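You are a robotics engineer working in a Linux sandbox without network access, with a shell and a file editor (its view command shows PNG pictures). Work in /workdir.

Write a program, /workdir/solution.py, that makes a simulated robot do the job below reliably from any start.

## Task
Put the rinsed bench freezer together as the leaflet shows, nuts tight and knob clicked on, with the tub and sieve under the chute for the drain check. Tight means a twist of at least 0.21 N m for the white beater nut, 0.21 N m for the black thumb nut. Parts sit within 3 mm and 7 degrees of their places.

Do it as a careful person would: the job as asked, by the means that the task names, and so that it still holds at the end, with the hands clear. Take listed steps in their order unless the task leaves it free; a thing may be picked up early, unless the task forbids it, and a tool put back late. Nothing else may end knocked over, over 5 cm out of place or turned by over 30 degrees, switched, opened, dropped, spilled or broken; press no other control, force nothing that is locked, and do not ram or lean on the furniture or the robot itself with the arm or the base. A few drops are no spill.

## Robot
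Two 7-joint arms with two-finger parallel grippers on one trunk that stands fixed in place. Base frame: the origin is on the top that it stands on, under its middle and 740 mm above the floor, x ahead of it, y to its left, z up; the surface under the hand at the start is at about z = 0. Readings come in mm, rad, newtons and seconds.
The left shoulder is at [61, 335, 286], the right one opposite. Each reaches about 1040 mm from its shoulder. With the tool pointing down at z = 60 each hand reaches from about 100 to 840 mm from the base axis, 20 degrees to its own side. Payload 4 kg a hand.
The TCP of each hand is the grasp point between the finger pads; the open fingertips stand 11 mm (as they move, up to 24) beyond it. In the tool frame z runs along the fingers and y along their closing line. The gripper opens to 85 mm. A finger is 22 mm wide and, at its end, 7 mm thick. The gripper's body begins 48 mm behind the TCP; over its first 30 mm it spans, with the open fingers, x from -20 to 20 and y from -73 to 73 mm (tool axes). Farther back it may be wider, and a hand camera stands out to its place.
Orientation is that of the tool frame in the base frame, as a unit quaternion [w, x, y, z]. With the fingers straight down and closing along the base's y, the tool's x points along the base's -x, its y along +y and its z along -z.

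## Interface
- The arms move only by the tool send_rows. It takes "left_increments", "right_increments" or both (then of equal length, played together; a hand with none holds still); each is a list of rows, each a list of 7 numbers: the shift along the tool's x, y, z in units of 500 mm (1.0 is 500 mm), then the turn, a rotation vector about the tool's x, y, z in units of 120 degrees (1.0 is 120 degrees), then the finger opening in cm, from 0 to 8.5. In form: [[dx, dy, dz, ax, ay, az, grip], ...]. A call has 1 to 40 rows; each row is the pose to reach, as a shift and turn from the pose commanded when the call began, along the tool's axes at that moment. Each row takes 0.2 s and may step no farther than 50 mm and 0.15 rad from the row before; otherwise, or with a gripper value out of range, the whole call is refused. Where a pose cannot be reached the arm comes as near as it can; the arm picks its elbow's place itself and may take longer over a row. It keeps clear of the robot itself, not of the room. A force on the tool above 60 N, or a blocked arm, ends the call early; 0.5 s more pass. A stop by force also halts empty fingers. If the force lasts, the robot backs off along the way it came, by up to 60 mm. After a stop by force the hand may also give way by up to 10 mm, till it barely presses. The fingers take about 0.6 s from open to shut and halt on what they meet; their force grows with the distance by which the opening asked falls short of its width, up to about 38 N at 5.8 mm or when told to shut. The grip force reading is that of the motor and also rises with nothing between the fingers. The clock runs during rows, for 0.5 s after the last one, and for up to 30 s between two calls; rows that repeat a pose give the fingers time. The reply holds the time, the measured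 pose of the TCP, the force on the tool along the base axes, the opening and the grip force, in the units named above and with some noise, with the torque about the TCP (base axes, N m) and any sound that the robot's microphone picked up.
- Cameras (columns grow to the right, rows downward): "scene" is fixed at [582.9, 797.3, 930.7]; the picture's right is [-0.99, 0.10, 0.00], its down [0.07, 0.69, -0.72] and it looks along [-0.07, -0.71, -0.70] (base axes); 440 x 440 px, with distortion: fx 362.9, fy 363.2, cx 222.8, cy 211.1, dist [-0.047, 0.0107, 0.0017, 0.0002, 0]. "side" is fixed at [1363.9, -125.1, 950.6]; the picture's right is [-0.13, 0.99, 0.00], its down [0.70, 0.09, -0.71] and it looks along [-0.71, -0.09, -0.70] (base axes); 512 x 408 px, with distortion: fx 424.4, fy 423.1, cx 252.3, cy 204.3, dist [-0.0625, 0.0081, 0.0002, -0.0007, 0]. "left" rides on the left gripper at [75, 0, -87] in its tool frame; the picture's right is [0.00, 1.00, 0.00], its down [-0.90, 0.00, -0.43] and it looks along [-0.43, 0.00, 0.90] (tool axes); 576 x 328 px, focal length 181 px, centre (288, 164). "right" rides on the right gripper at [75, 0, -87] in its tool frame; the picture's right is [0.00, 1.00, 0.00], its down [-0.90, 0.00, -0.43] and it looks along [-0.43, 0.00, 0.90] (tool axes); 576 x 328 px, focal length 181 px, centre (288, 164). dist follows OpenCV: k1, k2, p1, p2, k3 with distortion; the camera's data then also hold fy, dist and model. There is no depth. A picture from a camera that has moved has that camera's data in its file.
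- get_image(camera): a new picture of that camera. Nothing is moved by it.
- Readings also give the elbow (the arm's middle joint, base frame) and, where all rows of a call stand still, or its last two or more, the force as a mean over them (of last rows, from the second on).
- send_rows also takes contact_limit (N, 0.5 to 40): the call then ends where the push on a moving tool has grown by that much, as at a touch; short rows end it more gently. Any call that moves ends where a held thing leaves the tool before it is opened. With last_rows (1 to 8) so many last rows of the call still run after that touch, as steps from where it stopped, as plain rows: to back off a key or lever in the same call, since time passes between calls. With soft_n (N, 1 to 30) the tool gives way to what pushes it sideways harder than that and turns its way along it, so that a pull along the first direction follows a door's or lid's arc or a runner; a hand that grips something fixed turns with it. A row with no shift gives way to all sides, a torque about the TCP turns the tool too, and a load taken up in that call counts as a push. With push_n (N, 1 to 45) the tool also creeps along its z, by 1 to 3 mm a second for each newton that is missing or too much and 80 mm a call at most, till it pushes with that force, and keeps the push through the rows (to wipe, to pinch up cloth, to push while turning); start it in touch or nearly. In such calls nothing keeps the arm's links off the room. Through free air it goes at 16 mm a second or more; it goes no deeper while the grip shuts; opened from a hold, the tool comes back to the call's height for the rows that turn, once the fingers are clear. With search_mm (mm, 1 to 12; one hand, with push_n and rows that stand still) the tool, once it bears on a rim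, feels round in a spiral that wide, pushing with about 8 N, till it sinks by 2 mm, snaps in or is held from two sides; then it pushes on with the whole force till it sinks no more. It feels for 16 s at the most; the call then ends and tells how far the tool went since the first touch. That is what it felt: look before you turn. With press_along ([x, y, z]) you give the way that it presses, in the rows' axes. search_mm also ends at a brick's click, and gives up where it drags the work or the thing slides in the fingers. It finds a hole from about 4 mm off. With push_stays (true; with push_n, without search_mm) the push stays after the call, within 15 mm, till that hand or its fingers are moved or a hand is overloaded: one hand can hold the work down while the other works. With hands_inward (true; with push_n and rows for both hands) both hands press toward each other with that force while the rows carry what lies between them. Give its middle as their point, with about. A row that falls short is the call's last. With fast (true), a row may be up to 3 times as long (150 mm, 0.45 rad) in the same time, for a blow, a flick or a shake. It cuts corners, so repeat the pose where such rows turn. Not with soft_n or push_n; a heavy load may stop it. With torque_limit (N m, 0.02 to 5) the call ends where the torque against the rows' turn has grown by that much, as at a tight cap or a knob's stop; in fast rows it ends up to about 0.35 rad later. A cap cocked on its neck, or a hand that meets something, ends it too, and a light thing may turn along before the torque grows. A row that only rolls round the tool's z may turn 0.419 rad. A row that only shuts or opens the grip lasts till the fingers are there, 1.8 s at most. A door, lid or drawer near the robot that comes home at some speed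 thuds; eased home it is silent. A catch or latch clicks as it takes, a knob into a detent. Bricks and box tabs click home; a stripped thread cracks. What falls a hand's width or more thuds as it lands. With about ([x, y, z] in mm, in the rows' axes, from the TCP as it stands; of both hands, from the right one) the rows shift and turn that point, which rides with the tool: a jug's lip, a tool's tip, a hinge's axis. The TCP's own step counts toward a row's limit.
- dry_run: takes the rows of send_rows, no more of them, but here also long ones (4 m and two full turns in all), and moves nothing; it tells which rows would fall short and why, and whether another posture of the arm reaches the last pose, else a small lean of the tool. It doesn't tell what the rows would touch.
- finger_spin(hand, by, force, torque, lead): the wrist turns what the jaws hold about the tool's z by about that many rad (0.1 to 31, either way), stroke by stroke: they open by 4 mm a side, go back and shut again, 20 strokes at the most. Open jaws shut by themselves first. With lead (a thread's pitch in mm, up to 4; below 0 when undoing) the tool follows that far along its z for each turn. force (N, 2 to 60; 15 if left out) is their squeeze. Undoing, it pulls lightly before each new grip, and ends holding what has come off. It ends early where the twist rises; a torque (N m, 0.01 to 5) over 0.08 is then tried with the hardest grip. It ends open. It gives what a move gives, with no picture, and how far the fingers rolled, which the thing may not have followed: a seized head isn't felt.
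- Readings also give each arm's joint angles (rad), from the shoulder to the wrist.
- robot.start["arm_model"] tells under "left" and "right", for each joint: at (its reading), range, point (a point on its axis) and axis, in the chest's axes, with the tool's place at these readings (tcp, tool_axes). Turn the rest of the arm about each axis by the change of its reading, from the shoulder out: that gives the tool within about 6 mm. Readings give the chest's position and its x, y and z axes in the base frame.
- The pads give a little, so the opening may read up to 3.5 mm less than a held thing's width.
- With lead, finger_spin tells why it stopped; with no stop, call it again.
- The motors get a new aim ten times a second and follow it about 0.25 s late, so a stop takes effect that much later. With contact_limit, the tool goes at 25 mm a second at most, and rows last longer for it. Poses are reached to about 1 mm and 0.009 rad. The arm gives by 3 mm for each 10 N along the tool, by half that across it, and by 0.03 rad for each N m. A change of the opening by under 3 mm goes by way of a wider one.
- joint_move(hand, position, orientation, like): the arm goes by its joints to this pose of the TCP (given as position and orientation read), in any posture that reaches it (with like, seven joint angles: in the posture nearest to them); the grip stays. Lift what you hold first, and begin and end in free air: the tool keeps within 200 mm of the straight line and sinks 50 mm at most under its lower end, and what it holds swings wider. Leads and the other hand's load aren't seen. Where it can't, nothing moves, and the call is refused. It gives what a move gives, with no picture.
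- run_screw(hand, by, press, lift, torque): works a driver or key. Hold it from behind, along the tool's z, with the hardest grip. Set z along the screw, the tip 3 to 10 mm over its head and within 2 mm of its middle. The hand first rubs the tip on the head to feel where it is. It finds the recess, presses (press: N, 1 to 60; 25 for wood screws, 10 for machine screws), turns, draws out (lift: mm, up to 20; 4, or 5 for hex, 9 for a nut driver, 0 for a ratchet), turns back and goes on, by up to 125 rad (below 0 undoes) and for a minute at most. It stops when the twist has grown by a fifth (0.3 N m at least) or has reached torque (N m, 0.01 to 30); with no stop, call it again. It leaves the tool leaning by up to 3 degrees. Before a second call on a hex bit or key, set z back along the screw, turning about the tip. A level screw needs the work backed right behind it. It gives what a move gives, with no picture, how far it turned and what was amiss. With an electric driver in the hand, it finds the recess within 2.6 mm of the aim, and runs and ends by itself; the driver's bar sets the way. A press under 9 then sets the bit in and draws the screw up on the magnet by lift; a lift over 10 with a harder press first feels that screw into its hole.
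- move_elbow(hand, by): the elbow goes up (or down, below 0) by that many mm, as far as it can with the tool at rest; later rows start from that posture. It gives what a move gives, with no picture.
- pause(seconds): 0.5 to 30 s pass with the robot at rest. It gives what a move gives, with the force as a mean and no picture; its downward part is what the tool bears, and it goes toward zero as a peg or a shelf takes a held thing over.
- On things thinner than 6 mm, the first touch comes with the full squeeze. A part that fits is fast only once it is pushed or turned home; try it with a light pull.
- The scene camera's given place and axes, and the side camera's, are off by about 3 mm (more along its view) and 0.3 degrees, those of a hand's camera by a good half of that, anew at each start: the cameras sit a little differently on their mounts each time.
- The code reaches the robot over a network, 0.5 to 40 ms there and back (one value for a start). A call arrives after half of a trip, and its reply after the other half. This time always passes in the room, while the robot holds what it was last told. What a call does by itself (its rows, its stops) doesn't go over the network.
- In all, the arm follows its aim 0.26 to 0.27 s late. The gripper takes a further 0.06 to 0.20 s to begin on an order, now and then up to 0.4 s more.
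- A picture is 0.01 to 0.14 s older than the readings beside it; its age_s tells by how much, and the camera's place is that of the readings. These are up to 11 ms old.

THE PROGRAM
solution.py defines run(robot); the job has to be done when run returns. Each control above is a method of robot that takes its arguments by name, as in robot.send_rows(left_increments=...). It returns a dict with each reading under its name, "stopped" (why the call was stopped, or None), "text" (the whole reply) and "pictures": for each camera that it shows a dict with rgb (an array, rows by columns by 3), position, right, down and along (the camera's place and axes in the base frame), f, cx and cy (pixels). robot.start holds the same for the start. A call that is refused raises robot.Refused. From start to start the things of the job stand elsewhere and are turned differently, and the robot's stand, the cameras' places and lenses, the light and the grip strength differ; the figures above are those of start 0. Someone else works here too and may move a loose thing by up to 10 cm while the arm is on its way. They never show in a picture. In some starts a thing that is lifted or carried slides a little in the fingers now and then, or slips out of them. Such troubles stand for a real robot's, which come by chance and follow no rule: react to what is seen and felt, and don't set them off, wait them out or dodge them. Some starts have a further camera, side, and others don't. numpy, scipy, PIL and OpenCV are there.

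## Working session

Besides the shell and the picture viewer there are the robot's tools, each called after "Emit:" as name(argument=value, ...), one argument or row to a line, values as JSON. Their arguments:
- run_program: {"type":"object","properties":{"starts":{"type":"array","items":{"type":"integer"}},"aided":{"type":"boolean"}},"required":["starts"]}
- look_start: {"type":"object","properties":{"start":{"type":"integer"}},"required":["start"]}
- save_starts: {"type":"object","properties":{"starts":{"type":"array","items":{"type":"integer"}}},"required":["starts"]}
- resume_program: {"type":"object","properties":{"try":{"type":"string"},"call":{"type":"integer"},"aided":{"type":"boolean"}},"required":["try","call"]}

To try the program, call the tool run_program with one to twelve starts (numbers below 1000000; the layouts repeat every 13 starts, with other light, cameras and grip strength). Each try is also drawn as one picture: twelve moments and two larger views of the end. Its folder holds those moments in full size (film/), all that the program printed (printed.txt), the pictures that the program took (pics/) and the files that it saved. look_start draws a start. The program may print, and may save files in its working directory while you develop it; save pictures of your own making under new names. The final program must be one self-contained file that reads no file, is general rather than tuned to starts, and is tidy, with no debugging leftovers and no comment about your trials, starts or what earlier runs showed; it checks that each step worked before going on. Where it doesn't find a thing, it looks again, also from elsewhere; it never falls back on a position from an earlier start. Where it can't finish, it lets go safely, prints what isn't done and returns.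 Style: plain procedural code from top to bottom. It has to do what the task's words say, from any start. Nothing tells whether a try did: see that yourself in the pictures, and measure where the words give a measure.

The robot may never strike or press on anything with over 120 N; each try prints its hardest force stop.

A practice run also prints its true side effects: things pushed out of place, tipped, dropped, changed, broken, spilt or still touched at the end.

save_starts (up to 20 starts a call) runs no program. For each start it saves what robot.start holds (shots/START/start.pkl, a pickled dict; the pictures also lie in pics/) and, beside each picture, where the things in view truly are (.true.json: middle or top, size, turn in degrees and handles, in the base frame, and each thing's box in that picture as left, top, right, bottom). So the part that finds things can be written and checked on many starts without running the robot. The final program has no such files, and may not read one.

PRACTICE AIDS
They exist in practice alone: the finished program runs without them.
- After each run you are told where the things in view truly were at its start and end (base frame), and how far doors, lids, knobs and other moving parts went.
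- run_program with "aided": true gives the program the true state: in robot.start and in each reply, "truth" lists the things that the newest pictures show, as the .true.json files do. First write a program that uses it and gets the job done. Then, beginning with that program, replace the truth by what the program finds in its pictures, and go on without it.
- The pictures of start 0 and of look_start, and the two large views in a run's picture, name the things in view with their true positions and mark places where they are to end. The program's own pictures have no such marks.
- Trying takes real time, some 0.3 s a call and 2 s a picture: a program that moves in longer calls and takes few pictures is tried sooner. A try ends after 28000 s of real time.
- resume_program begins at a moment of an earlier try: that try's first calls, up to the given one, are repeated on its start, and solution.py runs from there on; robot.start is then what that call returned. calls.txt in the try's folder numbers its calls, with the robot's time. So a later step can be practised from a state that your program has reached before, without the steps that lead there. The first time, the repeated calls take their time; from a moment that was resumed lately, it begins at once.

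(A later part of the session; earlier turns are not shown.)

```bash
cd /workdir; cat src/30_vision.py src/35_find.py
```

```text
# ---------------------------------------------------------------- pictures

mounts = {}  # hand: the step from its camera's given place to its true one
TRIALS = np.random.default_rng(0).uniform(-1, 1, (4000, 9))


def view_of(camera, picture):
    """A picture with its camera's pose and lens."""
    pose = at(*picture['position'])
    axes = np.array([picture['right'], picture['down'], picture['along']]).T
    pose[:3, :3] = Rotation.from_matrix(axes).as_matrix()
    return {'camera': camera, 'pose': pose, 'image': cv2.GaussianBlur(np.float32(picture['rgb']), (0, 0), 0.5),
            'focal': np.array([picture['f'], picture.get('fy', picture['f'])]),
            'centre': np.array([picture['cx'], picture['cy']]) - 0.5,
            'bend': picture.get('dist', [0, 0])[:2], 'free': np.ones(picture['rgb'].shape[:2], np.uint8)}


def hand_view(hand, picture):
    """The same for a hand's camera, with its mount corrected and the fingers masked out."""
    view = view_of(hand, picture)
    view['pose'] = view['pose'] @ moved(mounts[hand])
    for prism in hand_shape(width(hand))[:10]:
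        corners = project(view, apply(tool(hand), hull_points([prism], 100)))
        cv2.fillConvexPoly(view['free'], cv2.convexHull(corners.clip(-3000, 3000).round().astype(np.int32)), 0)
    view['free'] = cv2.erode(view['free'], np.ones((5, 5), np.uint8), borderValue=0)
    return view


def look(hand):
    call('pause', seconds=0.5)
    return hand_view(hand, call('get_image', camera=hand)['pictures'][hand])


def project(view, points):
    local = apply(inv(view['pose']), points)
    flat = local[..., :2] / np.maximum(local[..., 2:], 1)
    square = np.minimum((flat ** 2).sum(-1, keepdims=True), 2)
    return flat * (1 + view['bend'][0] * square + view['bend'][1] * square ** 2) * view['focal'] + view['centre']


def sample(image, pixels, mode=cv2.INTER_LINEAR):
    """The image at a table of pixel positions; 0 outside of it."""
    return cv2.remap(image, pixels.clip(-9, 9999).astype(np.float32), None, mode)


def hidden(eye, points, things):
    """Which points the given things hide from the eye."""
    way = eye - points
    way /= norm(way, axis=1, keepdims=True)
    rays = points[:, None] + way[:, None] * (1.5 * 1.13 ** np.arange(44))[:, None]
    blocked = np.zeros(rays.shape[:2], bool)
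    for name, pose in things.items():
        shape, local = shape_of(name), apply(inv(pose), rays)
        near = (norm(local[..., :2], axis=2) < radius_of(shape)) & (local[..., 2] < shape[:, 7].max())
        blocked[near] |= distance(shape, local[near]) < -0.1
    return blocked.any(1)


def edges_seen(view, name, pose):
    """Rows of point and direction, in the thing's frame, on those of its edges that a view shows."""
    shape = shape_of(name)
    eye = apply(inv(pose), view['pose'][:3, 3])
    rows = []
    for index, prism in enumerate(shape):
        x, y, half_x, half_y, radius, wall, foot, top, edges = prism
        spacing = np.clip((half_x + half_y + radius) / 12, 1.5, 8)
        found = [outline(prism, inset, top, spacing, spacing) for inset in (0, wall) if edges and inset < SOLID]
        if edges == ALL:
            found.append(outline(prism, 0, foot, spacing, spacing))
            across = np.array([y - eye[1], eye[0] - x]) * radius / max(1, np.hypot(y - eye[1], eye[0] - x))
            posts = [across, -across] if radius else [(i * half_x, j * half_y) for i in (1, -1) for j in (1, -1)]
            if top - foot > 11:
                found += [segment((x + i, y + j, foot), (x + i, y + j, top), 3, 3) for i, j in posts]
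        for part in found:
            rows.append(part[distance(np.delete(shape, index, 0), part[:, :3]) > 0.3] if len(shape) > 1 else part)
    rows = np.vstack(rows)
    points = apply(pose, rows[:, :3])
    free = sample(view['free'], project(view, points)[None], cv2.INTER_NEAREST)[0] > 0
    return rows[free & ~hidden(view['pose'][:3, 3], points, {**places, name: pose})]


def contrast_across(view, pose, edges, reach):
    """For each edge point its normal in the picture and the colour step at quarter pixels along it."""
    pixels = project(view, apply(pose, edges[:, :3]))
    along = project(view, apply(pose, edges[:, :3] + 0.1 * edges[:, 3:])) - pixels
    along /= norm(along, axis=1, keepdims=True) + 1e-9
    normals = along[:, ::-1] * [-1, 1]
    lines = pixels[:, None] + normals[:, None] * (np.arange(-4 * reach - 2, 4 * reach + 3) / 4)[:, None]
    colours = sum(sample(view['image'], lines + k * along[:, None], cv2.INTER_CUBIC) for k in (-0.8, 0, 0.8)) / 3
    return normals, norm(colours[:, 4:] - colours[:, :-4], axis=2) / np.sqrt(colours[:, 2:-2].mean(2).clip(20) / 128)


def match_edges(name, scene, spread):
    """Fits a thing's edges to pictures.

    scene(values) gives the views and the thing's pose; spread says how far each value may be from 0.
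    Returns the values and the share of the edges that were found where they should be.
    """
    spread = np.array(spread, float)
    values = np.zeros(len(spread))
    for stage in range(5):
        views, pose = scene(values)
        if stage in (0, 2):
            edges = [edges_seen(view, name, pose) for view in views]
            used = [k for k in range(len(views)) if len(edges[k]) > 5]
            if not used:
                return values, 0.0

        def pixels(trial):
            cameras, place = scene(trial)
            return np.vstack([project(cameras[k], apply(place, edges[k][:, :3])) for k in used])

        reach = (16, 5, 3, 2, 2)[stage]
        normals, contrast = map(np.vstack, zip(*(contrast_across(views[k], pose, edges[k], reach) for k in used)))
        now = pixels(values)
        slopes = np.array([((pixels(values + 0.01 * unit) - now) * normals).sum(1) / 0.01
                           for unit in np.eye(len(values))]).T
        each = np.arange(len(slopes))
        if stage < 2:
            trials = TRIALS[:, :len(values)] * spread * (1, 0.25)[stage] * (np.arange(len(TRIALS)) > 0)[:, None]
            gain = cv2.GaussianBlur(np.sqrt(contrast.clip(0, 60)), (0, 1), (3, 1.5)[stage])
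            some = each[::len(each) // 400 + 1]
            index = (4 * (trials @ slopes[some].T + reach)).round().astype(int).clip(0, 8 * reach)
            doubt = 1 - 0.02 * (((values + trials) / spread) ** 2).sum(1)
            values = values + trials[(gain[some, index].mean(1) * doubt).argmax()]
            continue
        offsets = np.arange(1, 8 * reach) / 4 - reach
        peaks = (contrast[:, 1:-1] >= contrast[:, 2:]) & (contrast[:, 1:-1] > contrast[:, :-2])
        best = (peaks * np.sqrt(contrast[:, 1:-1]) * np.exp(-2 * (offsets / reach) ** 2)).argmax(1)
        left, peak, right = (contrast[each, best + k] for k in range(3))
        shifts = offsets[best] + np.clip((left - right) / np.minimum(left - 2 * peak + right, -1e-6), -2, 2) / 8
        strength = np.clip((peak - 5) / 15, 0, 1) * peaks[each, best]
        prior, change = 1 / spread ** 2, np.zeros(len(values))
        for scale in (1.0, 0.7, 0.5, 0.4, 0.3, 0.3):
            weights = strength / (1 + ((shifts - slopes @ change) / scale) ** 2)
            change = np.linalg.solve(slopes.T @ (slopes * weights[:, None]) + np.diag(prior),
                                     slopes.T @ (weights * shifts) - prior * values)
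        values = values + change
    return values, float((strength * np.exp(-((shifts - slopes @ change) / 0.8) ** 2)).mean())


def refine(name, views, pose, spread, frame=None):
    """The pose near the given one that fits the views, and how well; spread goes by the frame's axes."""
    frame = pose if frame is None else frame

    def scene(values):
        return views, frame @ moved(values) @ inv(frame) @ pose

    values, quality = match_edges(name, scene, np.maximum(spread, 0.01))
    return scene(values)[1], quality


def calibrate(views, pose):
    """The freezer's pose and the step that corrects the camera's mount, from views of its top."""
    def scene(values):
        return ([{**view, 'pose': view['pose'] @ moved(values[3:])} for view in views],
                pose @ at(values[0], values[1], 0, values[2]))

    values, quality = match_edges('freezer', scene, [4, 4, 1.5, 3, 3, 3, 0.3, 0.3, 0.3])
    return scene(values)[1], values[3:], quality


# ---------------------------------------------------------------- finding things
# A pattern lists patches that have a colour (weight above 0) or lack it, each at its prism's top.


def round_pattern(colour, radius, bore, z):
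    """A ring or disc of one colour with the green table round it."""
    return [(colour, 1, [disc(radius - 1, 0, z, bore=bore)]), ('green', -1, [disc(radius - 1, 0, z, bore=bore)]),
            ('green', 1, [disc(radius + 11, 0, z, bore=radius + 4)])]


PATTERNS = {
    'freezer': [
        ('blue', 1.5, [box(-136, -96, -92, 92, 0, 168)]),
        ('blue', -1, [box(-88, 90, -106, 106, 0, 168), box(-160, -72, -115, 115, 0, 168, wall=16)]),
        ('green', -2, [box(-145, 90, -106, 106, 0, 168)]),
        ('green', 0.5, [box(-175, 120, -135, 135, 0, 168, wall=20)])],
    'leaflet': [
        ('white', 1, [box(-30, -4, -205, 205, 0, 15)]), ('green', -1, [box(-30, -4, -205, 205, 0, 15)]),
        ('green', 0.7, [box(6, 30, -205, 205, 0, 15)]), ('green', 0.3, pair(box(-30, 0, 222, 245, 0, 15), 'y'))],
    'gasket': [('blue', 2, [disc(76, 0, 10, bore=70)]), ('blue', -2, [disc(62, 0, 10), disc(95, 0, 10, bore=84)])],
    'pan': [
        ('black', 1, [box(-50, 50, -60, 60, 0, 20)]), ('green', -1, [box(-50, 50, -60, 60, 0, 20, wall=8)]),
        ('green', 1, [box(-64, 64, -74, 74, 0, 20, wall=8)])],
    'rack': [
        ('white', 1, [box(-142, 33, -23, 23, 0, 8, wall=10)]), ('green', -1, [box(-142, 33, -23, 23, 0, 8)]),
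        ('green', 0.7, [box(-157, 48, -38, 38, 0, 8, wall=9)]),
        ('yellow', 0.6, [box(-73, -61, -5, 5, 0, 66), box(-127, -115, -5, 5, 0, 66)])],
    'scraper': [('yellow', 2, [box(-11, 3, -5, 5, 0, 66)]), ('yellow', -2, [box(-24, 16, -18, 18, 0, 66, wall=6)])],
    'gate': [(colour, weight, [box(-19, 19, -5, 5, 0, 88)])
             for colour, weight in (('steel', 2.4), ('green', -1), ('white', -1))],
    'lid': [
        ('steel', 1, [disc(75, 0, 6)]), ('green', -1, [disc(75, 0, 6)]), ('green', 1, [disc(95, 0, 6, bore=83)]),
        ('green', -0.5, pair(disc(12, 0, 6, x=91, y=-20), 'x')), ('black', 0.3, [disc(20, 0, 22, y=34.6)])],
    'tub': round_pattern('white', 46.1, 41, 53) + [('green', -0.5, [disc(38, 0, 53)])],
    'knob': round_pattern('red', 12.8, 0, 23),
    'seal': round_pattern('orange', 12.6, 8, 12),
    'cover': round_pattern('black', 29.4, 0, 8),
    'sieve': round_pattern('steel', 48.5, 40, 31) + [
        ('black', 0.5, [box(62, 115, -5, 5, 0, 35)]), ('green', -0.5, [box(62, 115, -5, 5, 0, 35)])],
    'hopper': round_pattern('white', 29.2, 24, 58) + [('green', -0.5, [disc(22, 0, 58)])],
    'guard': round_pattern('steel', 25, 19, 5) + [('green', -0.5, [disc(5, 0, 5)])],
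    'beater': [
        ('green', -2.2, [box(-9, 9, -11, 11, 0, 52)]),
        ('green', -1.8, pair(box(36, 48, -6, 6, 0, 40), 'x')), ('green', -1.5, pair(box(-2, 2, 16, 52, 0, 24), 'y')),
        ('green', 2.5, [box(14 * i, 40 * i, 17 * j, 45 * j, 0, 24) for i in (1, -1) for j in (1, -1)])],
    'white nut': round_pattern('white', 13.7, 4, 18),
    'black nut': round_pattern('black', 13.6, 0, 18),
    'chute': [
        ('steel', 0.5, [box(-21, 21, -22, 22, 0, 15)]), ('green', -1, [box(-21, 21, -22, 22, 0, 15)]),
        ('green', -1, pair(disc(6.5, 0, 26, x=32, y=16.3), 'x')),
        ('green', 1.5, [*pair(box(28, 38, -24, 3, 0, 15), 'x'), *pair(box(-30, 30, 30, 38, 0, 15), 'y')])],
}
IN_RACK = {'scraper': (-63.4, -117.4), 'gate': (0,)}  # kind: its slots along the rack
RACK_END = at(-109, yaw=180)  # the rack, turned end for end
tints = {}  # camera: the table's colour in its pictures


def colours_of(view):
    """For each pixel, how far it is of each colour; the green table sets the white balance."""
    if 'colours' not in view:
        image = view['image']
        red, green, blue = image.transpose(2, 0, 1)
        table = (green > 1.15 * red) & (green > 1.08 * blue) & (green > 50) & (view['free'] > 0)
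        if table.mean() > 0.04 or view['camera'] not in tints:
            tints[view['camera']] = np.median(image[table], 0) if table.any() else np.array([108, 150, 122])
        red, green, blue = (image / tints[view['camera']] * [0.72, 1, 0.81]).astype(np.float32).transpose(2, 0, 1)

        def over(value, low, high):
            return np.clip((value - low) / (high - low), 0, 1)

        brightest = np.maximum(np.maximum(red, green), blue)
        warm = over((red - blue) / (red + 0.1), 0.25, 0.5)
        hue = (green - blue) / np.maximum(red - blue, 0.05)
        greenness = over((green - red) / (green + 0.1), 0.08, 0.17) * over((green - blue) / (green + 0.1), 0, 0.09)
        bluish = over((blue - red) / (blue + 0.1), 0.25, 0.45) * over(blue / (green + 0.01), 1.05, 1.25)
        grey = (1 - greenness) * (1 - warm) * (1 - bluish)
        view['colours'] = {
            'green': greenness, 'blue': bluish, 'red': warm * over(hue, 0.16, 0.08),
            'orange': warm * over(hue, 0.08, 0.16) * over(hue, 0.6, 0.45), 'yellow': warm * over(hue, 0.45, 0.6),
            'black': grey * over(brightest, 0.8, 0.58), 'steel': grey * over(brightest, 0.45, 0.7),
            'white': grey * over(np.minimum(red, blue), 0.8, 1.1)}
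    return view['colours']


def plan_view(views, colour, z, corner, cells, size):
    """How far each cell of a level grid at the height z has a colour in the views that show it."""
    rows, columns = np.mgrid[:cells, :cells]
    points = np.dstack([corner[0] + size * columns, corner[1] + size * rows, z + 0 * rows])
    total, count = np.zeros((2, cells, cells), np.float32)
    screens = {'freezer': SHAPES['freezer'][:1], 'leaflet': SHAPES['leaflet'], 'arm foot': SHAPES['arm foot']}
    screens |= {kind_of(name): shape_of(name) for name in fitted}
    bodies = [apply(pose, hull_points(screens[kind_of(name)], 300))
              for name, pose in obstacles().items() if kind_of(name) in screens and name not in loose() and z < 160]
    for view in views:
        eye, pixels = view['pose'][:3, 3], project(view, points)
        free = sample(view['free'], pixels, cv2.INTER_NEAREST)
        for body in bodies:
            shadow = eye + (body - eye) * (eye[2] - z) / np.maximum(eye[2] - np.maximum(body[:, 2:], z), 20)
            shadow = np.vstack([shadow, body])[:, :2]
            cv2.fillConvexPoly(free, cv2.convexHull(((shadow - corner) / size).round().astype(np.int32)), 0)
        weight = free * ((eye[2] - z) / norm(points - eye, axis=2)) ** 4
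        total += weight * sample(colours_of(view)[colour], pixels)
        count += weight
    return total / (count + 0.005)


def pattern_of(name, rest):
    """A thing's pattern as it stands, or as it lies toppled in this rest."""
    pattern = PATTERNS[kind_of(name)]
    if toppled(rest):
        boxes = [box(*np.ravel(bounds([prism], rest), 'F')) for prism in shape_of(name)]
        (x0, y0, _), (x1, y1, top) = bounds(shape_of(name), rest)
        pattern = [(pattern[0][0], 1, boxes), ('green', -1, boxes),
                   ('green', 1, [box(x0 - 12, x1 + 12, y0 - 12, y1 + 12, 0, top, wall=8)])]
    return [(colour, weight, np.array(prisms, float)) for colour, weight, prisms in pattern]


def candidates(name, views, centre, span, count, rest=np.eye(4)):
    """The poses within span of the centre where a thing's pattern fits best, with their scores."""
    pattern = pattern_of(name, rest)
    radius = max(radius_of(prisms) for _, _, prisms in pattern)
    size = np.clip(radius / 20, 2.5, 7)
    corner, cells = np.asarray(centre[:2]) - span - radius, int(2 * (span + radius) / size)
    taken = np.zeros((cells, cells), np.uint8)
    for other, pose in places.items():
        if other != name and (other != 'rack' or kind_of(name) not in IN_RACK or toppled(rest)):
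            for prism in shape_of(other):
                rim = apply(pose, outline(prism, 0, prism[7], 6)[:, :3])[:, :2]
                rim = ((rim - corner) / size).round().astype(np.int32)
                if prism[7] > 5.5:
                    cv2.polylines(taken, [rim], True, 1, int(8 / size))
                if other != 'gasket':
                    cv2.fillPoly(taken, [rim], 1)
    plans = {(colour, z): np.where(taken, 0.7 * (colour == 'green'), plan_view(views, colour, z, corner, cells, size))
             for colour, z in {(colour, prisms[0, 7]) for colour, _, prisms in pattern}}
    half = int(radius / size) + 1
    rows, columns = np.mgrid[-half:half + 1, -half:half + 1] * size
    stencil = np.dstack([columns, rows, 0 * rows])
    period = 360 if toppled(rest) else PERIODS.get(kind_of(name), 1)
    best, turned = np.full((cells, cells), -9.0), np.zeros((cells, cells))
    for yaw in np.arange(0, period, np.degrees(1.6 * size / radius)):
        score = 0
        for colour, weight, prisms in pattern:
            mask = np.clip(0.5 - side_distance(prisms, apply(at(yaw=-yaw), stencil)).min(2) / size, 0, 1)
            score = score + cv2.filter2D(np.float32(plans[colour, prisms[0, 7]]), -1, weight * mask / mask.sum(),
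                                         borderType=cv2.BORDER_CONSTANT)
        turned[score > best] = yaw
        best = np.maximum(best, score)
    found = []
    for _ in range(count):
        row, column = np.unravel_index(best.argmax(), best.shape)
        found.append((at(corner[0] + size * column, corner[1] + size * row, 0, turned[row, column]) @ rest, best.max()))
        cv2.circle(best, (int(column), int(row)), int(max(16, radius / 4) / size), -9, -1)
    return found


def settle(name, views, pose, play):
    """Fits a thing that lies at most play mm from this pose, and just as level, to its nearest views."""
    views = sorted(views, key=lambda view: norm(view['pose'][:3, 3] - pose[:3, 3]))[:3]
    turn = min(12, np.degrees(play / radius_of(shape_of(name))))
    turn *= toppled(pose) or (kind_of(name) in PERIODS and not in_slot(name, pose))
    return refine(name, views, pose, [play, play, 0, 0, 0, turn], at(*crown(name, pose)))


def in_slot(name, pose):
    return kind_of(name) in IN_RACK and 'rack' in places and not toppled(pose) and abs(pose[2, 3] - 8) < 0.5


def free_slots(name, rack):
    """The poses in which a part can stand in the rack."""
    slots = [rack @ at(x, 0, 8, yaw) for x in IN_RACK[kind_of(name)] for yaw in (0, 180)]
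    return [slot for slot in slots
            if all(other in ('rack', name) or gap(slot, pose)[0] > 25 for other, pose in places.items())]


def find_racked(name, views):
    racks = [places['rack'], places['rack'] @ RACK_END] if 'rack' in places else []
    return [settle(name, views, slot, 2.5) + (candidates(name, views, slot[:3, 3], 4, 1)[0][1],)
            for rack in racks for slot in free_slots(name, rack)]


def find_loose(name, views, centre, span, rest):
    return [settle(name, views, pose, 6) + (score,) for pose, score in candidates(name, views, centre, span, 3, rest)
            if cv2.pointPolygonTest(job['table'], pose[:2, 3].tolist(), True) > -25]


def grain_of(view):
    """For each pixel the strength and doubled angle of the edge there, as a vector; known edges count less."""
    weight = np.float32(view['free'])
    for name in ['freezer', *fitted]:
        for pixel in project(view, apply(places[name], edges_seen(view, name, places[name])[:, :3])):
            cv2.circle(weight, pixel.round().astype(int).tolist(), 3, 0.35, -1)
    x, y = (cv2.Sobel(view['image'], -1, *order) / 8 for order in ((1, 0), (0, 1)))
    grain = np.dstack([(x * x - y * y).sum(2), 2 * (x * y).sum(2)])
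    strength = norm(grain, axis=2, keepdims=True) + 1e-6
    return cv2.GaussianBlur(grain / strength * strength.clip(0, 400) ** 0.25 * weight[..., None], (0, 0), 1.3)


def ground_under(points):
    """The height of what stands at each of these points."""
    tops = [(side_distance(shape_of(name), apply(inv(pose), points)) < -1) * (shape_of(name)[:, 7] + pose[2, 3])
            for name, pose in places.items()]
    return np.concatenate(tops, -1).max(-1)


def landings(name, views, centre, span):
    """The level poses, on top of whatever stands near the centre, in which a thing's rims show best."""
    shape, size, grains = shape_of(name), 3.5, [grain_of(view) for view in views]
    rims = np.vstack([outline(prism, inset, prism[7], 2, 1) for prism in shape for inset in (0, prism[5])
                      if prism[8] and inset < SOLID])
    rims = rims[::len(rims) // 70 + 1]
    half, wide = int(span / size), int((span + radius_of(shape)) / size) + 2
    ground = ground_under(np.r_[centre[:2], 0] + size * np.mgrid[-wide:wide + 1, -wide:wide + 1, :1].T[0])
    cells = np.mgrid[-half:half + 1, -half:half + 1].reshape(2, -1).T
    options = []
    for yaw in np.arange(0, PERIODS.get(kind_of(name), 1), np.degrees(2 * size / radius_of(shape))):
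        feet = apply(at(yaw=yaw), hull_points(shape, 20))
        under = cells[:, None] + (feet[:, :2] / size).round().astype(int) + wide
        lifts = ground[under[..., 1], under[..., 0]] - feet[:, 2]
        for heights in np.quantile(lifts, (0.8, 1), 1).clip(0):
            spots, score = np.c_[centre[:2] + size * cells, heights], 0
            points, ahead = (apply(at(yaw=yaw), rims[:, :3] + step * rims[:, 3:]) for step in (0, 0.1))
            for view, grain in zip(views, grains):
                x, y = (project(view, spots.mean(0) + ahead) - project(view, spots.mean(0) + points)).T
                across = np.c_[y * y - x * x, -2 * x * y] / (x * x + y * y + 1e-9)[:, None]
                score = score + (sample(grain, project(view, spots[:, None] + points)) * across).sum((1, 2))
            options += [(score[k], at(*spots[k], yaw)) for k in score.argsort()[-40:]]
    found = []
    for _, pose in sorted(options, key=lambda option: -option[0])[:400]:
        if len(found) < 8 and all(np.any(np.greater(gap(pose, other), (9, 12))) for other in found):
            found.append(pose)
    return found


def colour_share(name, views, pose):
    """How far the views show a thing's own colour where it would be in this pose."""
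    colour, weight, prisms = pattern_of(name, at())[0]
    points = apply(pose, np.vstack([outline(prism, 1, prism[7], 4)[:, :3] for prism in prisms]))
    shares = [sample(colours_of(view)[colour], project(view, points)[None]).mean() for view in views]
    return np.median(shares) if weight > 0 else 1 - np.median(shares)


def find_landed(name, views, centre, span):
    """The best fit of a thing that came down upright on other things, where it may lie aslant."""
    views = sorted(views, key=lambda view: norm(view['pose'][:2, 3] - centre[:2]))[:3]
    turn = 6 * (kind_of(name) in PERIODS)
    slant = min(9, radius_of(shape_of(name)) / 5)
    fits = []
    for pose in landings(name, views, centre, span):
        for wide in (1, 0.6):
            pose, quality = refine(name, views, pose, wide * np.array([4, 4, 7, slant, slant, turn]))
        known = any(kind_of(other) == kind_of(name) and gap(pose, there)[0] < 20 for other, there in places.items())
        fits.append((pose, 0 if known else quality * min(1, 0.3 + colour_share(name, views, pose))))
    return max(fits, key=lambda fit: fit[1])


def find(name, views, centre, span, fallen):
    """A thing's pose within span of the centre, or None; if it may have fallen, in any rest and on any ground."""
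    if name == 'leaflet':
        pose, score = candidates(name, views, apply(places['freezer'], [-140, -400, 0]), 200, 1)[0]
        return pose if score > 1.4 else None
    fits = find_racked(name, views) if kind_of(name) in IN_RACK else []
    for rest in [at()] * (fallen or kind_of(name) not in IN_RACK) + rests_of(name) * fallen:
        fits += find_loose(name, views, centre, span, rest)
    fits = [(pose, quality, score) for pose, quality, score in fits
            if quality > 0.3 and quality + score > (1.55 if toppled(pose) and quality > 0.42 else 1.8)]
    pose, quality, _ = max(fits, key=lambda fit: 2 * fit[1] + fit[2], default=(None, 0, 0))
    if fallen:
        landed, rival = find_landed(name, views, centre, span / 4)
        same = pose is not None and gap(pose, landed)[0] < 8
        if rival > max(0.5, quality + (0.15 if same else -0.1)):
            return landed
    return pose


def take_stock(names, views, centre, span, fallen=()):
    """Finds these things anew, the plainest first, so that they cannot pass for the others.

    Returns the former poses of those that did not show.
    """
    before = {name: places.pop(name) for name in names if name in places}
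    for name in sorted(names, key=lambda name: (name in fallen, list(PATTERNS).index(kind_of(name)))):
        pose = find(name, views, centre, span, name in fallen)
        if pose is not None:
            # Without the scrapers, the rack's two ends look alike.
            turned = name == 'rack' and 'scraper 2' in fitted and name in before and gap(pose, before[name])[1] > 90
            places[name] = pose @ RACK_END if turned else pose
    return {name: pose for name, pose in before.items() if name not in places}
```

```bash
cd /workdir; cat src/40_plan.py src/50_survey.py
```

```text
# ---------------------------------------------------------------- grips and where the parts go

# kind: its grips, each as width between the pads, greatest lean of the hand, x, y, height of the
# fingertips, height of the middle of the gripped band, directions of the camera's side
GRIPS = {
    'gasket': [(8, 0, 72.9, 0, 4, 7, (90, 270))],
    'seal': [(23.5, 0, 0, 0, 3, 7.5, (0,))],
    'beater': [(26.8, 20, 0, 0, 32, 42, (0, 180))],
    'scraper': [(12, 30, -4, 0, 48, 57, (0, 180))],
    'white nut': [(27.4, 0, 0, 0, 4, 11, (0,))],
    'lid': [(42, 20, 0, 34.6, 8.5, 15.5, (0, 180))],
    'black nut': [(27.6, 0, 0, 0, 4, 11, (0,))],
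    'hopper': [(57, 30, 0, 0, 32, 45, (0,))],
    'guard': [(11.5, 10, 0, 0, 9, 16, (0,))],
    'cover': [(17, 20, 0, 0, 10.5, 18, (0,))],
    'gate': [(12, 20, 0, 0, 77, 82, (0, 180))],
    'knob': [(26.5, 20, 0, 0, 5, 13, (0,))],
    'pan': [(3, 20, 50.7, 0, 10.5, 15, (90, 270)), (3, 20, 0, 60.6, 10.5, 15, (0, 180))],
    'tub': [(5, 20, 41.7, 0, 36, 45, (90, 270))],
    'sieve': [(13.6, 30, 66, 0, 22, 31.5, (0, 180))],
    'chute': [(46, 40, 0, -4, 10, 19, (90, 270))],
}
# Further grips that only serve to bring a thing out into the open.
SPARE_GRIPS = {
    'seal': [(23.5, 40, 0, 0, 2, 8, (0,))],
    'white nut': [(27.4, 40, 0, 0, 2, 11, (0,))],
    'lid': [(42, 30, 0, 34.6, 8.5, 15.5, (45, 90, 135, 225, 270, 315))],
    'black nut': [(27.6, 40, 0, 0, 2, 11, (0,))],
    'guard': [(11.5, 40, 0, 0, 7, 16, (0,))],
    'cover': [(17, 40, 0, 0, 9.5, 19, (0,))],
    'knob': [(26.5, 40, 0, 0, 3, 13, (0,))],
    'sieve': [(13.5, 20, 42 * np.cos(np.radians(turn)), 42 * np.sin(np.radians(turn)), 23, 29.7,
               (turn + 90, turn - 90)) for turn in range(60, 301, 20)],
}
TUB_TAPER = 12.0  # of its wall under the lip
# kind: its seats in the freezer's frame, how far over the seat it may first meet a rim, and how far
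# over the seat it may be let go
SEATS = {
    'gasket': ([at(z=168)], 9, 6),
    'seal': ([at(z=95)], 67, 5),
    'beater': ([at(z=98, yaw=90)], 64, 4),
    'scraper': ([at(0, 48.3, 101.5, 90), at(0, -48.3, 101.5, -90)], 37, 4),
    'white nut': ([at(z=155.5)], 6.5, 4),
    'lid': ([at(z=178, yaw=90)], 22, 4),
    'black nut': ([at(19.7, -91, 190.5), at(19.7, 91, 190.5)], 10, 4),
    'hopper': ([at(-35, 0, 186)], 16, 4),
    'guard': ([at(-35, 0, 218)], 26, 4),
    'cover': ([at(-35, 0, 238)], 6, 3.5),
    'gate': ([at(113.4, 0, 90, 90)], 60, 4),
    'knob': ([at(113.4, 0, 178)], 12, 4),
    'pan': ([at(192, 0, 4)], 8, 3),
    'tub': ([at(192, 0, 8)], 6, 3.5),
    'sieve': ([at(192, 0, 35, 90)], 26, 4),
    'chute': ([at(147.5, 0, 71, 90)], 18, 4),
}
SLOT_DEPTH = 21.0  # of the rack's slots


def grips_of(name, spare):
    """Each way to hold a thing that stands: what it costs, its width, and the tool's pose in the thing's frame."""
    spots = [(0, spot) for spot in GRIPS[kind_of(name)]]
    spots += [(1, spot) for spot in SPARE_GRIPS.get(kind_of(name), []) if spare]
    found = []
    for cost, (across, most, x, y, low, middle, yaws) in spots:
        for lean in range(-most, most + 1, 5 if kind_of(name) == 'scraper' else 10):
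            beyond = (middle - low - 11 * abs(np.sin(np.radians(lean)))) / np.cos(np.radians(lean))
            leaned = DOWN @ moved([0, 0, 0, 0, lean, 0]) @ at(z=beyond - tip_of(across))
            wall = moved([x, y, middle, 0, TUB_TAPER * (name == 'tub'), 0])
            found += [(cost + abs(lean) / 10, across, wall @ at(yaw=yaw) @ leaned) for yaw in yaws]
    return sorted(found, key=lambda grip: grip[0])


def toppled_grips(name, leans, lengthwise=False):
    """The same for a toppled thing; the fingers close along the axis that it fell about, or along its length."""
    found = []
    for rest, (about_x, _, across, x, z, low) in zip(rests_of(name), TOPPLED[kind_of(name)]):
        if lengthwise:
            across = shape_of(name)[:, 7].max()
            z = across / 2
        for yaw in (90, 270) if bool(about_x) != lengthwise else (0, 180):
            for lean in {sign * lean for lean in leans for sign in (1, -1)}:
                pose = at(*apply(rest, [x, 0, z])[:2], low, yaw) @ DOWN @ moved([0, 0, 0, 0, lean, 0])
                pose = pose @ at(11 * np.sign(pose[2, 0].round(3)), 0, -tip_of(across))
                found.append((abs(abs(lean) - leans[0]) / 15, across, inv(rest) @ pose))
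    return sorted(found, key=lambda grip: grip[0])


def likenesses(name, pose):
    """The poses in which a thing lies just the same."""
    return [pose @ at(yaw=yaw) for yaw in range(0, 360, PERIODS.get(kind_of(name), 15))]


def awkwardness(hand, pose, rise, backbend=False):
    """How hard it is for the arm to hold the tool in a pose and higher by rise; 99 if it can't."""
    stretch = strain(hand, wrist_of(pose) + [[0, 0, 0], [0, 0, rise]]).max()
    if stretch > 0 or tilt_of(pose @ DOWN) > 60:
        return 99.0
    twist, bend, last = plain_posture(hand, pose)[4:] * (1 if hand == 'right' else [1, 1, -1])
    backbend = backbend and abs(twist) > 100
    twist, last, roll = wrap(twist + 180 * backbend), last + 180 * backbend, roll_of(hand, pose)
    roll = max(abs(roll), abs(roll + wrap(last - roll)))
    crowded = crowding(hand, pose)[0]
    if abs(twist) > 100 or bend > 110 or roll > 163 or crowded > 0:
        return 99.0
    failures = sum(hand == tried and np.all(np.less(gap(pose, there), (200, 25))) for tried, there in barred)
    return ((roll / 120) ** 2 + max(0, roll - 145) / 6 + (twist / 80) ** 2 + max(0, stretch + 15) / 20
            + max(0, crowded + 35) / 10 + 15 * failures + 15 * backbend)


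def best_stance(hand, name, poses, grip, choices, rise, bound):
    """The cheapest way for the hand to come down by rise to a grip on the thing in one of the poses.

    Returns the cost, the thing's pose and one of the choices of opening; the pose is None if none will do.
    """
    others = {other: pose for other, pose in obstacles().items() if other != name}
    best = bound, None, None
    options = [(awkwardness(hand, pose @ grip, rise, toppled(pose)), pose) for pose in poses]
    for cost, pose in sorted(options, key=lambda option: option[0]):
        for opening in choices:
            base = cost + (choices[0] - opening) / 12
            if base >= best[0]:
                break
            points = apply(pose @ grip, hull_points(hand_shape(opening), 7))
            path = np.vstack([points + [0, 0, lift] for lift in np.linspace(0, rise, 4)])
            room = clearance(path, others) if points[:, 2].min() > -0.5 else 0
            total = base + max(0, 10 - room) ** 2 / 15
            if room > 0.5 and total < best[0] and clearance(path, {name: pose}) > 0.5:
                best = total, pose, opening
    return best


def plan_transfer(name, source, goals, grips, rise, hands=HANDS):
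    """The hand, grip and stances that best bring a thing to one of that hand's goals, or None."""
    best, plan = 50.0, None
    for awkward, across, grip in grips:
        for hand in hands:
            cost = awkward + 0.3 * (hand == 'left')
            if cost >= best:
                continue
            extra, start, opening = best_stance(
                hand, name, likenesses(name, source), grip, (min(OPEN, across + 22), across + 11), 35, best - cost)
            if start is None:
                continue
            ends = [pose for goal in goals[hand] for pose in likenesses(name, goal)]
            more, end, parting = best_stance(
                hand, name, ends, grip, (across + 9, across + 6), rise, best - cost - extra)
            if end is not None:
                best = cost + extra + more
                plan = {'name': name, 'hand': hand, 'grip': grip, 'across': across, 'start': start,
                        'opening': opening, 'end': end, 'parting': parting, 'cost': best}
    return plan


def plan_fitting(name, source):
    """A plan that brings a standing part from the source to a free seat, or None."""
    seats, rim, slack = SEATS[kind_of(name)]
    seats = [seat for seat in seats if not any(np.allclose(seat, plan['seat']) for plan in fitted.values())]
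    goals = {hand: [freezer[hand] @ raised(seat, slack) for seat in seats] for hand in HANDS}
    plan = plan_transfer(name, source, goals, grips_of(name, False), rim + 7 - slack)
    if plan:
        plan['end'] = raised(plan['end'], -slack)
        plan['seat'] = min(seats, key=lambda seat: gap(freezer[plan['hand']] @ seat, plan['end'])[0])
    return plan


def free_spots(name, pose):
    """Bare places on the table with room for a thing that lies like this, the nearest first."""
    near = crown(name, pose)[:2]
    room = norm(apply(pose, hull_points(shape_of(name), 6))[:, :2] - near, axis=1).max() + 20
    spots = job['bare'][(job['bare'][:, 3] > room) & (job['bare'][:, 0] > 100), :3]
    for other, place in places.items():
        if other != name:
            tall = shape_of(other)[:, 7].max() > 120
            spots = spots[side_distance(shape_of(other), apply(inv(place), spots)).min(1) > room + 30 * tall]
    spots = spots[np.argsort(norm(spots[:, :2] - near, axis=1))]
    while len(spots):
        yield spots[0]
        spots = spots[norm(spots - spots[0], axis=1) > 70]


def plan_righting(name, source):
    """A plan that stands a toppled part up again on the table, or None."""
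    turns = range(0, PERIODS.get(kind_of(name), 1), 30)
    goals = [at(*spot, turn) for spot in islice(free_spots(name, source), 5) for turn in turns]
    grips = toppled_grips(name, (42, 34, 50))
    return plan_transfer(name, source, dict.fromkeys(HANDS, goals), grips, 35)


def plan_onward(name, source):
    return plan_righting(name, source) if toppled(source) else plan_fitting(name, source)


def plan_aside(name):
    """A plan that puts a part, as it lies, on a bare place from which it can be taken further, or None."""
    source, plans = places[name], []
    grips = toppled_grips(name, (0, 20, 35, 48)) if toppled(source) else grips_of(name, True)
    if toppled(source) and name not in ('gate', 'hopper'):
        grips += toppled_grips(name, (20, 35, 48), True)
    # Grips that cannot even take the part up are not worth trying for each place.
    grips = [grip for grip in grips if plan_transfer(name, source, dict.fromkeys(HANDS, [source]), [grip], 35)]
    if not toppled(source):
        source = at(*source[:3, 3], yaw_of(source))
    round_part = kind_of(name) not in PERIODS and not toppled(source)
    for spot in islice(free_spots(name, source), 25 * bool(grips)):
        for turn in (0,) if round_part else (0, 45, -45, 90, -90, 135, -135, 180):
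            goal = put_at(name, source, spot, turn)
            onward = plan_onward(name, goal)
            plan = onward and plan_transfer(name, places[name], dict.fromkeys(HANDS, [goal]), grips, 35)
            if plan:
                plans.append((plan['cost'] + onward['cost'] + gap(source, goal)[0] / 200, plan))
        if len(plans) > 5:
            break
    return min(plans, key=lambda option: option[0])[1] if plans else None


def lying_on(name):
    """The loose parts that would be lifted along with this one."""
    points = apply(places[name], hull_points(shape_of(name), 4))
    path = np.vstack([points + [0, 0, lift] for lift in (6, 15, 30)])
    return [other for other in loose() if other in places and other != name
            and clearance(path, {other: places[other]}) < 0]


# ---------------------------------------------------------------- the first look round

freezer = {}  # hand: the freezer's pose as that hand measures it
doubts = []  # points round which the table is not as it was thought to be
LOOKOUTS = [(-20, -430), (170, -450), (200, -210), (-20, -210), (260, 0),
            (170, 450), (-60, 450), (-60, 220), (-230, 130), (190, 210)]  # camera places, freezer's frame


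def overhead(hand, point, height=330.0):
    """A pose that holds the camera as nearly over a point as the arm allows."""
    head = heading(hand, point)
    radius = np.clip(norm(point[:2] - shoulder(hand)[:2]) - 60, 260, 640)
    return within_reach(hand, at(*shoulder(hand)[:2], height, head) @ at(radius) @ DOWN)


def hand_for(point):
    """The arm that is best placed to work over a point."""
    return min(HANDS, key=lambda hand: abs(norm(point[:2] - shoulder(hand)[:2]) - 400))


def find_freezer(views):
    fits = [refine('freezer', views, pose, [20, 20, 0, 0, 0, 6]) + (score,)
            for pose, score in candidates('freezer', views, (400, 0), 550, 3)]
    pose, quality, score = max(fits, key=lambda fit: fit[1] + fit[2] / 3)
    return pose if quality > 0.4 and score > 0.9 else None


def look_over_table(hand, shift=0):
    """Views of the part of the table that this hand is best placed for."""
    views = []
    for point in apply(places['freezer'], np.c_[np.add(LOOKOUTS, shift), np.zeros(len(LOOKOUTS))]):
        if hand_for(point) == hand:
            travel(hand, overhead(hand, point))
            views.append(look(hand))
    return views


def measure_freezer(hand, views):
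    """Measures the freezer from close by, and with that corrects the hand's camera and these views."""
    pose, close = places['freezer'], []
    for roll in (-100, 0, 100):
        yaw = heading(hand, pose[:3, 3]) + roll
        travel(hand, within_reach(hand, at(*pose[:2, 3], 250, yaw) @ at(-45) @ DOWN))
        close.append(look(hand))
    freezer[hand] = refine('freezer', close, pose, [12, 12, 0, 0, 0, 3])[0]
    for _ in range(2):
        freezer[hand], step, quality = calibrate(close + views, freezer[hand])
        mounts[hand] = step_of(moved(mounts[hand]) @ moved(step))
        for view in close + views:
            view['pose'] = view['pose'] @ moved(step)
    if quality < 0.3:
        raise Stuck(f"the {hand} hand's camera does not show the freezer as it should be")
    places['freezer'] = freezer['right']


def map_table(views, fallen=()):
    """Finds all that is still loose, and notes for each spot how much table there is round it."""
    centre = places['freezer'][:3, 3]
    rows, columns = np.mgrid[:140, :140]
    spots = np.dstack([centre[0] - 700 + 10 * columns, centre[1] - 700 + 10 * rows, 0 * rows])
    table = plan_view(views, 'green', 0, spots[0, 0, :2], 140, 10) > 0.7
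    sure = cv2.morphologyEx(np.uint8(table), cv2.MORPH_OPEN, np.ones((3, 3), np.uint8)) > 0
    job['table'] = cv2.convexHull(np.float32(spots[sure][:, :2]))
    places.update(take_stock(['leaflet', 'rack'] + loose(), views, centre, 700, fallen))
    for name in set(loose()) & set(places):
        rim = (apply(places[name], hull_points(shape_of(name), 6)) - spots[0, 0])[:, :2] / 10
        hull = cv2.convexHull(rim.round().astype(np.int32))
        table |= cv2.dilate(cv2.fillConvexPoly(np.uint8(0 * rows), hull, 1), np.ones((5, 5), np.uint8)) > 0
    room = 10 * cv2.distanceTransform(np.uint8(table), cv2.DIST_L2, 5)
    job['bare'] = np.c_[spots[table], room[table]]


def survey():
    """Finds the freezer, calibrates both hand cameras on it and finds the parts."""
    for hand in HANDS:
        aims[hand], openings[hand], mounts[hand] = tool(hand), OPEN, np.zeros(6)
    places['stand'] = at()
    views = [hand_view(camera, picture) if camera in HANDS else view_of(camera, picture)
             for camera, picture in job['pictures'].items()]
    for hand, side in zip(HANDS, (-1, 1)):
        straighten(hand, at(*shoulder(hand)[:2] + [380, side * 150], 360, side * 20) @ DOWN)
        views.append(look(hand))
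    pose = find_freezer(views)
    for hand, x, y in (('right', 400, -200), ('left', 400, 100), ('right', 500, -550), ('left', 500, 500)):
        if pose is None:
            travel(hand, overhead(hand, np.array([x, y]), 400))
            views += [look(hand), view_of('scene', call('get_image', camera='scene')['pictures']['scene'])]
            pose = find_freezer(views)
    if pose is None:
        raise Stuck('the freezer is not to be seen')
    places['freezer'] = pose
    table = []
    for hand in HANDS:
        views = look_over_table(hand)
        measure_freezer(hand, views)
        table += views
    map_table(table)


def look_round(point):
    """Views of the table round a point, from three sides."""
    hand, views = hand_for(point), []
    for turn in (0, 120, 240):
        travel(hand, overhead(hand, apply(at(*point[:2], 0, heading(hand, point) + turn), [90, 0, 0]), 270))
        views.append(look(hand))
    return views


def things_round(point):
    """The loose things near a point; the rack and what stands in it count as one."""
    return [name for name in ['rack'] + loose() if name in places
            and norm(places['rack' if in_slot(name, places[name]) else name][:2, 3] - point[:2]) < 200]


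def review(name):
    """Looks over the table between a part and the freezer for things that are no longer where they were."""
    hand = hand_for(places['freezer'][:3, 3])
    travel(hand, overhead(hand, (places[name] + places['freezer'])[:3, 3] / 2))
    view = look(hand)
    for other, pose in places.items():
        if other in ['rack'] + loose() and norm(pose[:2, 3] - view['pose'][:2, 3]) < 350:
            if len(edges_seen(view, other, pose)) > 20 and settle(other, [view], pose, 3)[1] < 0.2:
                doubts.append(pose[:3, 3])


def seek(name):
    """Looks again wherever something was amiss, and then over the whole table if this part is still missing."""
    while doubts:
        near = doubts.pop()
        lost = [other for other in loose() if other not in places]
        places.update(take_stock(lost + things_round(near), look_round(near), near, 300, lost))
    for shift in (0, 70):
        if name not in places:
            map_table([view for hand in HANDS for view in look_over_table(hand, shift)], [name])
    if name not in places:
        raise Stuck(f'the {name} is not to be seen')
```

```bash
cd /workdir; ls runs | tail -14; grep -n -v "^DROP\|^$" runs/027_start39/printed.txt | head -40; cat tools/ev.py; cat dev_head.py
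```

```text
026_start43
026_start44
027_start33
027_start34
027_start35
027_start36
027_start37
027_start38
027_start39
027_start40
027_start41
027_start42
027_start43
027_start44
1:Trying again: the seal has slipped out of the fingers
2:Trying again: the right hand does not get to [ 815. -212.  119.]
3:Also: the right hand does not get to [ 817. -204.  119.]
4:Trying again: the fingers did not shut on the scraper 1 as they should
5:Trying again: the scraper 2 has slipped out of the fingers
6:STUCK the scraper 2 is not to be seen
7:Trying again: the lid does not go in
8:Trying again: the hopper has slipped out of the fingers
9:Trying again: the gate has slipped out of the fingers
10:Trying again: the fingers did not shut on the gate as they should
11:Trying again: the fingers did not shut on the gate as they should
12:STUCK no grip gets the gate out from where it lies
13:Trying again: the pan has slipped out of the fingers
14:Trying again: the fingers did not shut on the sieve as they should
15:Trying again: the pan has slipped out of the fingers
16:Trying again: the sieve is not where it was
17:Trying again: the pan sits beside its place
18:cap
import sys,re,glob
# prints the lines round troubles, compactly
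def short(l):
    l=re.sub(r'stopped in row (\d+) \((\w+) hand\): ',r'STOP\1 ',l); l=l.replace('the force on the tool changed by as much as was asked','touch')
    l=re.sub(r'; the commanded.*?(one|line|lin|$)','',l); l=l.replace('send_r ','').replace("{'contact_limit': ",'{').replace('sight_load','sight')
    l=re.sub(r'<fit(<fit)?','',l); l=re.sub(r' +',' ',l); l=l.replace('[ ','[').replace(' ]',']').replace('pick_up<pick_up','pick'); return l.rstrip()[:W]
W=int(__import__("os").environ.get("W",200))
if __name__=='__main__':
    run,a,b=sys.argv[1],int(sys.argv[2]),int(sys.argv[3])
    for l in open(glob.glob(f'/workdir/runs/*{run}/log.txt')[-1]):
        m=re.match(r'\[(\d+) ',l)
        if m and a<=int(m[1])<=b and (len(sys.argv)<5 or re.search(sys.argv[4],l)): print(short(l))
import pickle, time, sys, os
np.set_printoptions(suppress=True, precision=1, linewidth=200)
SKIP_SPIN = False
RESUME = None
ONLY = None
CAP = 2300
ODDS = {}
LOG = open('log.txt', 'w')
def log(*a):
    print(f"[{COUNT[0]} {job['time_s']:.0f}s]", *[round(float(x), 2) if isinstance(x, (float, np.floating)) else x for x in a], file=LOG, flush=True)
_print = print
def print(*a, **k):
    _print(*a, **k)
    if 'file' not in k: log('PRINT', *a)
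NAMES = {'shaft seal': 'seal', 'lid gasket': 'gasket', 'small beater': 'beater', 'barrel lid': 'lid', 'feed hopper': 'hopper', 'finger guard': 'guard', 'hopper cover': 'cover', 'outlet gate': 'gate', 'drip pan': 'pan', 'drain tub': 'tub', 'small sieve': 'sieve', 'outlet chute': 'chute', 'white beater nut': 'white nut', 'black thumb nut': 'black nut', 'scraper': 'scraper', 'red knob': 'knob'}
def extra(reply):
    return ' / '.join(l for l in reply['text'].split('\n') if l and not l.startswith(('left_', 'right_', 'chest', 'time_s', 'left joints', 'right joints', 'stopped', 'picture', 'Picture')))
COUNT = [0]; META = []
def who(depth=2):
    f = sys._getframe(depth); out = []
    while f and len(out) < 3:
        if f.f_code.co_name not in ('call', 'move', '<listcomp>', '<genexpr>', 'go', 'glide', 'wrapped', 'look', 'refine', 'wrap2'): out.append(f.f_code.co_name)
        f = f.f_back
    return '<'.join(out)
_call = call
def call(control, **arguments):
    COUNT[0] += 1
    if job['time_s'] > CAP: raise SystemExit('cap')
    reply = _call(control, **arguments)
    hand = arguments.get('hand') or ('left' if 'left_increments' in arguments else 'right' if 'right_increments' in arguments else None)
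    if hand:
        opts = {k: v for k, v in arguments.items() if k in ('contact_limit', 'push_n', 'search_mm', 'by', 'torque')}
        load = ''
        if hand in held and hand in freezer:
            P = inv(freezer[hand]) @ load_pose(hand); load = f'load {P[:3, 3]} t{tilt_of(P):.0f}'
        log('   .', who(), hand[0], control[:6], opts or '', np.array(job[hand + '_position']), 'w', width(hand), 'F', np.array(job[hand + '_wrist_force']), load, (reply['stopped'] or '')[:130], extra(reply)[:200])
    return reply
def truth_near(name, P):
    c = apply(P, [34.5 * (name == 'sieve'), 0, (shape_of(name)[:, 7].max()) / 2])
    T = [t for t in job.get('truth') or [] if NAMES.get(t['name']) == kind_of(name)]
    if not T: return ''
    t = min(T, key=lambda t: norm(c - t['centre']))
    return f"TRUE-est {np.array(t['centre']) - c} tilt {t['tilt']}" + (f" yaw {(t['yaw'] - yaw_of(P) + 90) % 180 - 90:.0f}" if kind_of(name) in PERIODS else '')
_look = look
def look(hand):
    v = _look(hand)
    META.append(dict(n=COUNT[0], hand=hand, who=who(), view={k: x for k, x in v.items() if k not in ('image', 'free')}, tool=tool(hand), width=width(hand), held=dict(held), places=dict(places), truth=job.get('truth'), name=job.get('plan', {}).get('name')))
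    pickle.dump(META, open('meta.pkl', 'wb'))
    return v
_refine = refine
def refine(name, views, pose, spread, frame=None):
    new, q = _refine(name, views, pose, spread, frame)
    w = who()
    if 'find' not in w and 'freezer' not in w and '<genexpr><find' not in w:
        fr = pose if frame is None else frame
        log('  FIT', name, w, step_of(inv(fr) @ new @ inv(pose) @ fr), q, truth_near(name, new if 'locate' in w else pose))
    return new, q
_take_stock = take_stock
def take_stock(names, *a):
    r = _take_stock(names, *a)
    for n in (a[3] if len(a) > 3 else ()): log('TRUTH', n, [(t['centre'], t['tilt'], t['yaw']) for t in job.get('truth') or [] if NAMES.get(t['name']) == kind_of(n)])
    log('STOCK', [(n, [*places[n][:2, 3].round().astype(int).tolist(), round(yaw_of(places[n])), round(tilt_of(places[n]))] if n in places else None) for n in names]); return r
_pick_up = pick_up
def pick_up(plan):
    h = plan['hand']; log('PICK', plan['name'], h, 'lean', round(tilt_of(plan['grip'] @ DOWN)), 'rolls', round(roll_of(h, plan['start'] @ plan['grip'])), round(roll_of(h, plan['end'] @ plan['grip'])), 'open', plan['opening'], plan['parting'], plan['start'][:3, 3], '->', plan['end'][:3, 3])
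    _pick_up(plan)
def save_state(tag):
    pickle.dump(dict(places=places, freezer=freezer, mounts=mounts, tints=tints, held=held, openings=openings, aims=aims, fitted=fitted, doubts=doubts, job={k: job[k] for k in ('arm_model', 'bare', 'plan', 'table') if k in job}), open(f'state_{COUNT[0]}.pkl', 'wb')); log('STATE', COUNT[0], tag)
_survey = survey
def survey():
    if RESUME:
        s = pickle.load(open(f'/workdir/runs/{RESUME[0]}/state_{RESUME[1]}.pkl', 'rb')); COUNT[0] = RESUME[1]
        s.pop('missed', None); doubts.extend(s.pop('doubts', []))
        for k, v in s.items(): globals()[k].update(v)
        call('pause', seconds=0.5)
    else:
        _survey(); log('FREEZER', step_of(freezer['right']), step_of(freezer['left'])); save_state('survey')
_fit = fit
def fit(name):
    if name in fitted or (ONLY and name not in ONLY): return
    _fit(name); save_state(name)
_spin = spin
def spin(plan, turns):
    if SKIP_SPIN:
        set_fingers(plan['hand'], 40); places[plan['name']] = plan['end']; return 4, True
    r = _spin(plan, turns); log('SPIN', plan['name'], r, plan['end'][:3, 3]); return r
_tighten = tighten
def tighten(*names):
    if not SKIP_SPIN and not (RESUME and ('hopper' if len(names) > 1 else 'lid') in fitted): _tighten(*names)
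_find = find
def find(name, views, centre, span, fallen):
    r = _find(name, views, centre, span, fallen)
    if fallen: log('FOUND', name, None if r is None else step_of(r), '' if r is None else truth_near(name, r))
    return r
_glide = glide
def glide(hand, pose, limit, step=48.0):
    before = aims[hand][:3, 3] - tool(hand)[:3, 3]
    r = _glide(hand, pose, limit, step)
    if not r: RES.append((who(), *before, *(tool(hand)[:3, 3] - pose[:3, 3]))); pickle.dump(RES, open('res.pkl', 'wb'))
    return r
RES = []

DROP = 0.0
DROPPED = set()
_move = move
def move(hand, *poses, step=48.0, **options):
    if DROP and hand in held and who().startswith('carry<insert<install') and held[hand][0] not in DROPPED:
        name = held[hand][0]; DROPPED.add(name)
        rng = np.random.default_rng(int(abs(job['robot'].start['right_joint angles'][0] * 1e3 + job['robot'].start['left_position'][0] * 10)) * 100 + 37 + PARTS.index(name))
        if rng.random() < ODDS.get(kind_of(name), DROP):
            rows = rows_along(aims[hand], poses, step)
            k = int(rng.integers(0, len(rows)))
            while k > 36:
                call('send_rows', **increments(hand, rows[:30])); aims[hand] = rows[29]; rows = rows[30:]; k -= 30
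            rows = (rows + [rows[-1]] * 2)[:k + 3]
            inc = increments(hand, rows)
            for r in inc[hand + '_increments'][k:]: r[6] = min(8.5, (width(hand) + 14) / 10)
            log('DROP', name, 'row', k, 'of', len(rows_along(aims[hand], poses, step)), (rows[k] @ held[hand][1])[:3, 3], 'in freezer', (inv(freezer[hand]) @ rows[k] @ held[hand][1])[:3, 3])
            call('send_rows', **inc); aims[hand] = tool(hand); openings[hand] = width(hand); job['gripped'] = 999; save_state('drop ' + name)
            return 'the held thing left the tool'
    return _move(hand, *poses, step=step, **options)
NEEDS = {'beater': ['scraper 1', 'scraper 2', 'white nut'], 'lid': ['black nut 1', 'black nut 2', 'hopper', 'guard', 'cover'], 'hopper': ['guard', 'cover'], 'gate': ['knob'], 'pan': ['tub', 'sieve'], 'tub': ['sieve']}
SKIP = set()
_fit2 = fit
def fit(name):
    if name in SKIP: return
    try: _fit2(name)
    except Stuck as trouble:
        if not DROP: raise
        print('STUCK', trouble); SKIP.update(NEEDS.get(name, []))
        if 'plan' in job: recover()
```

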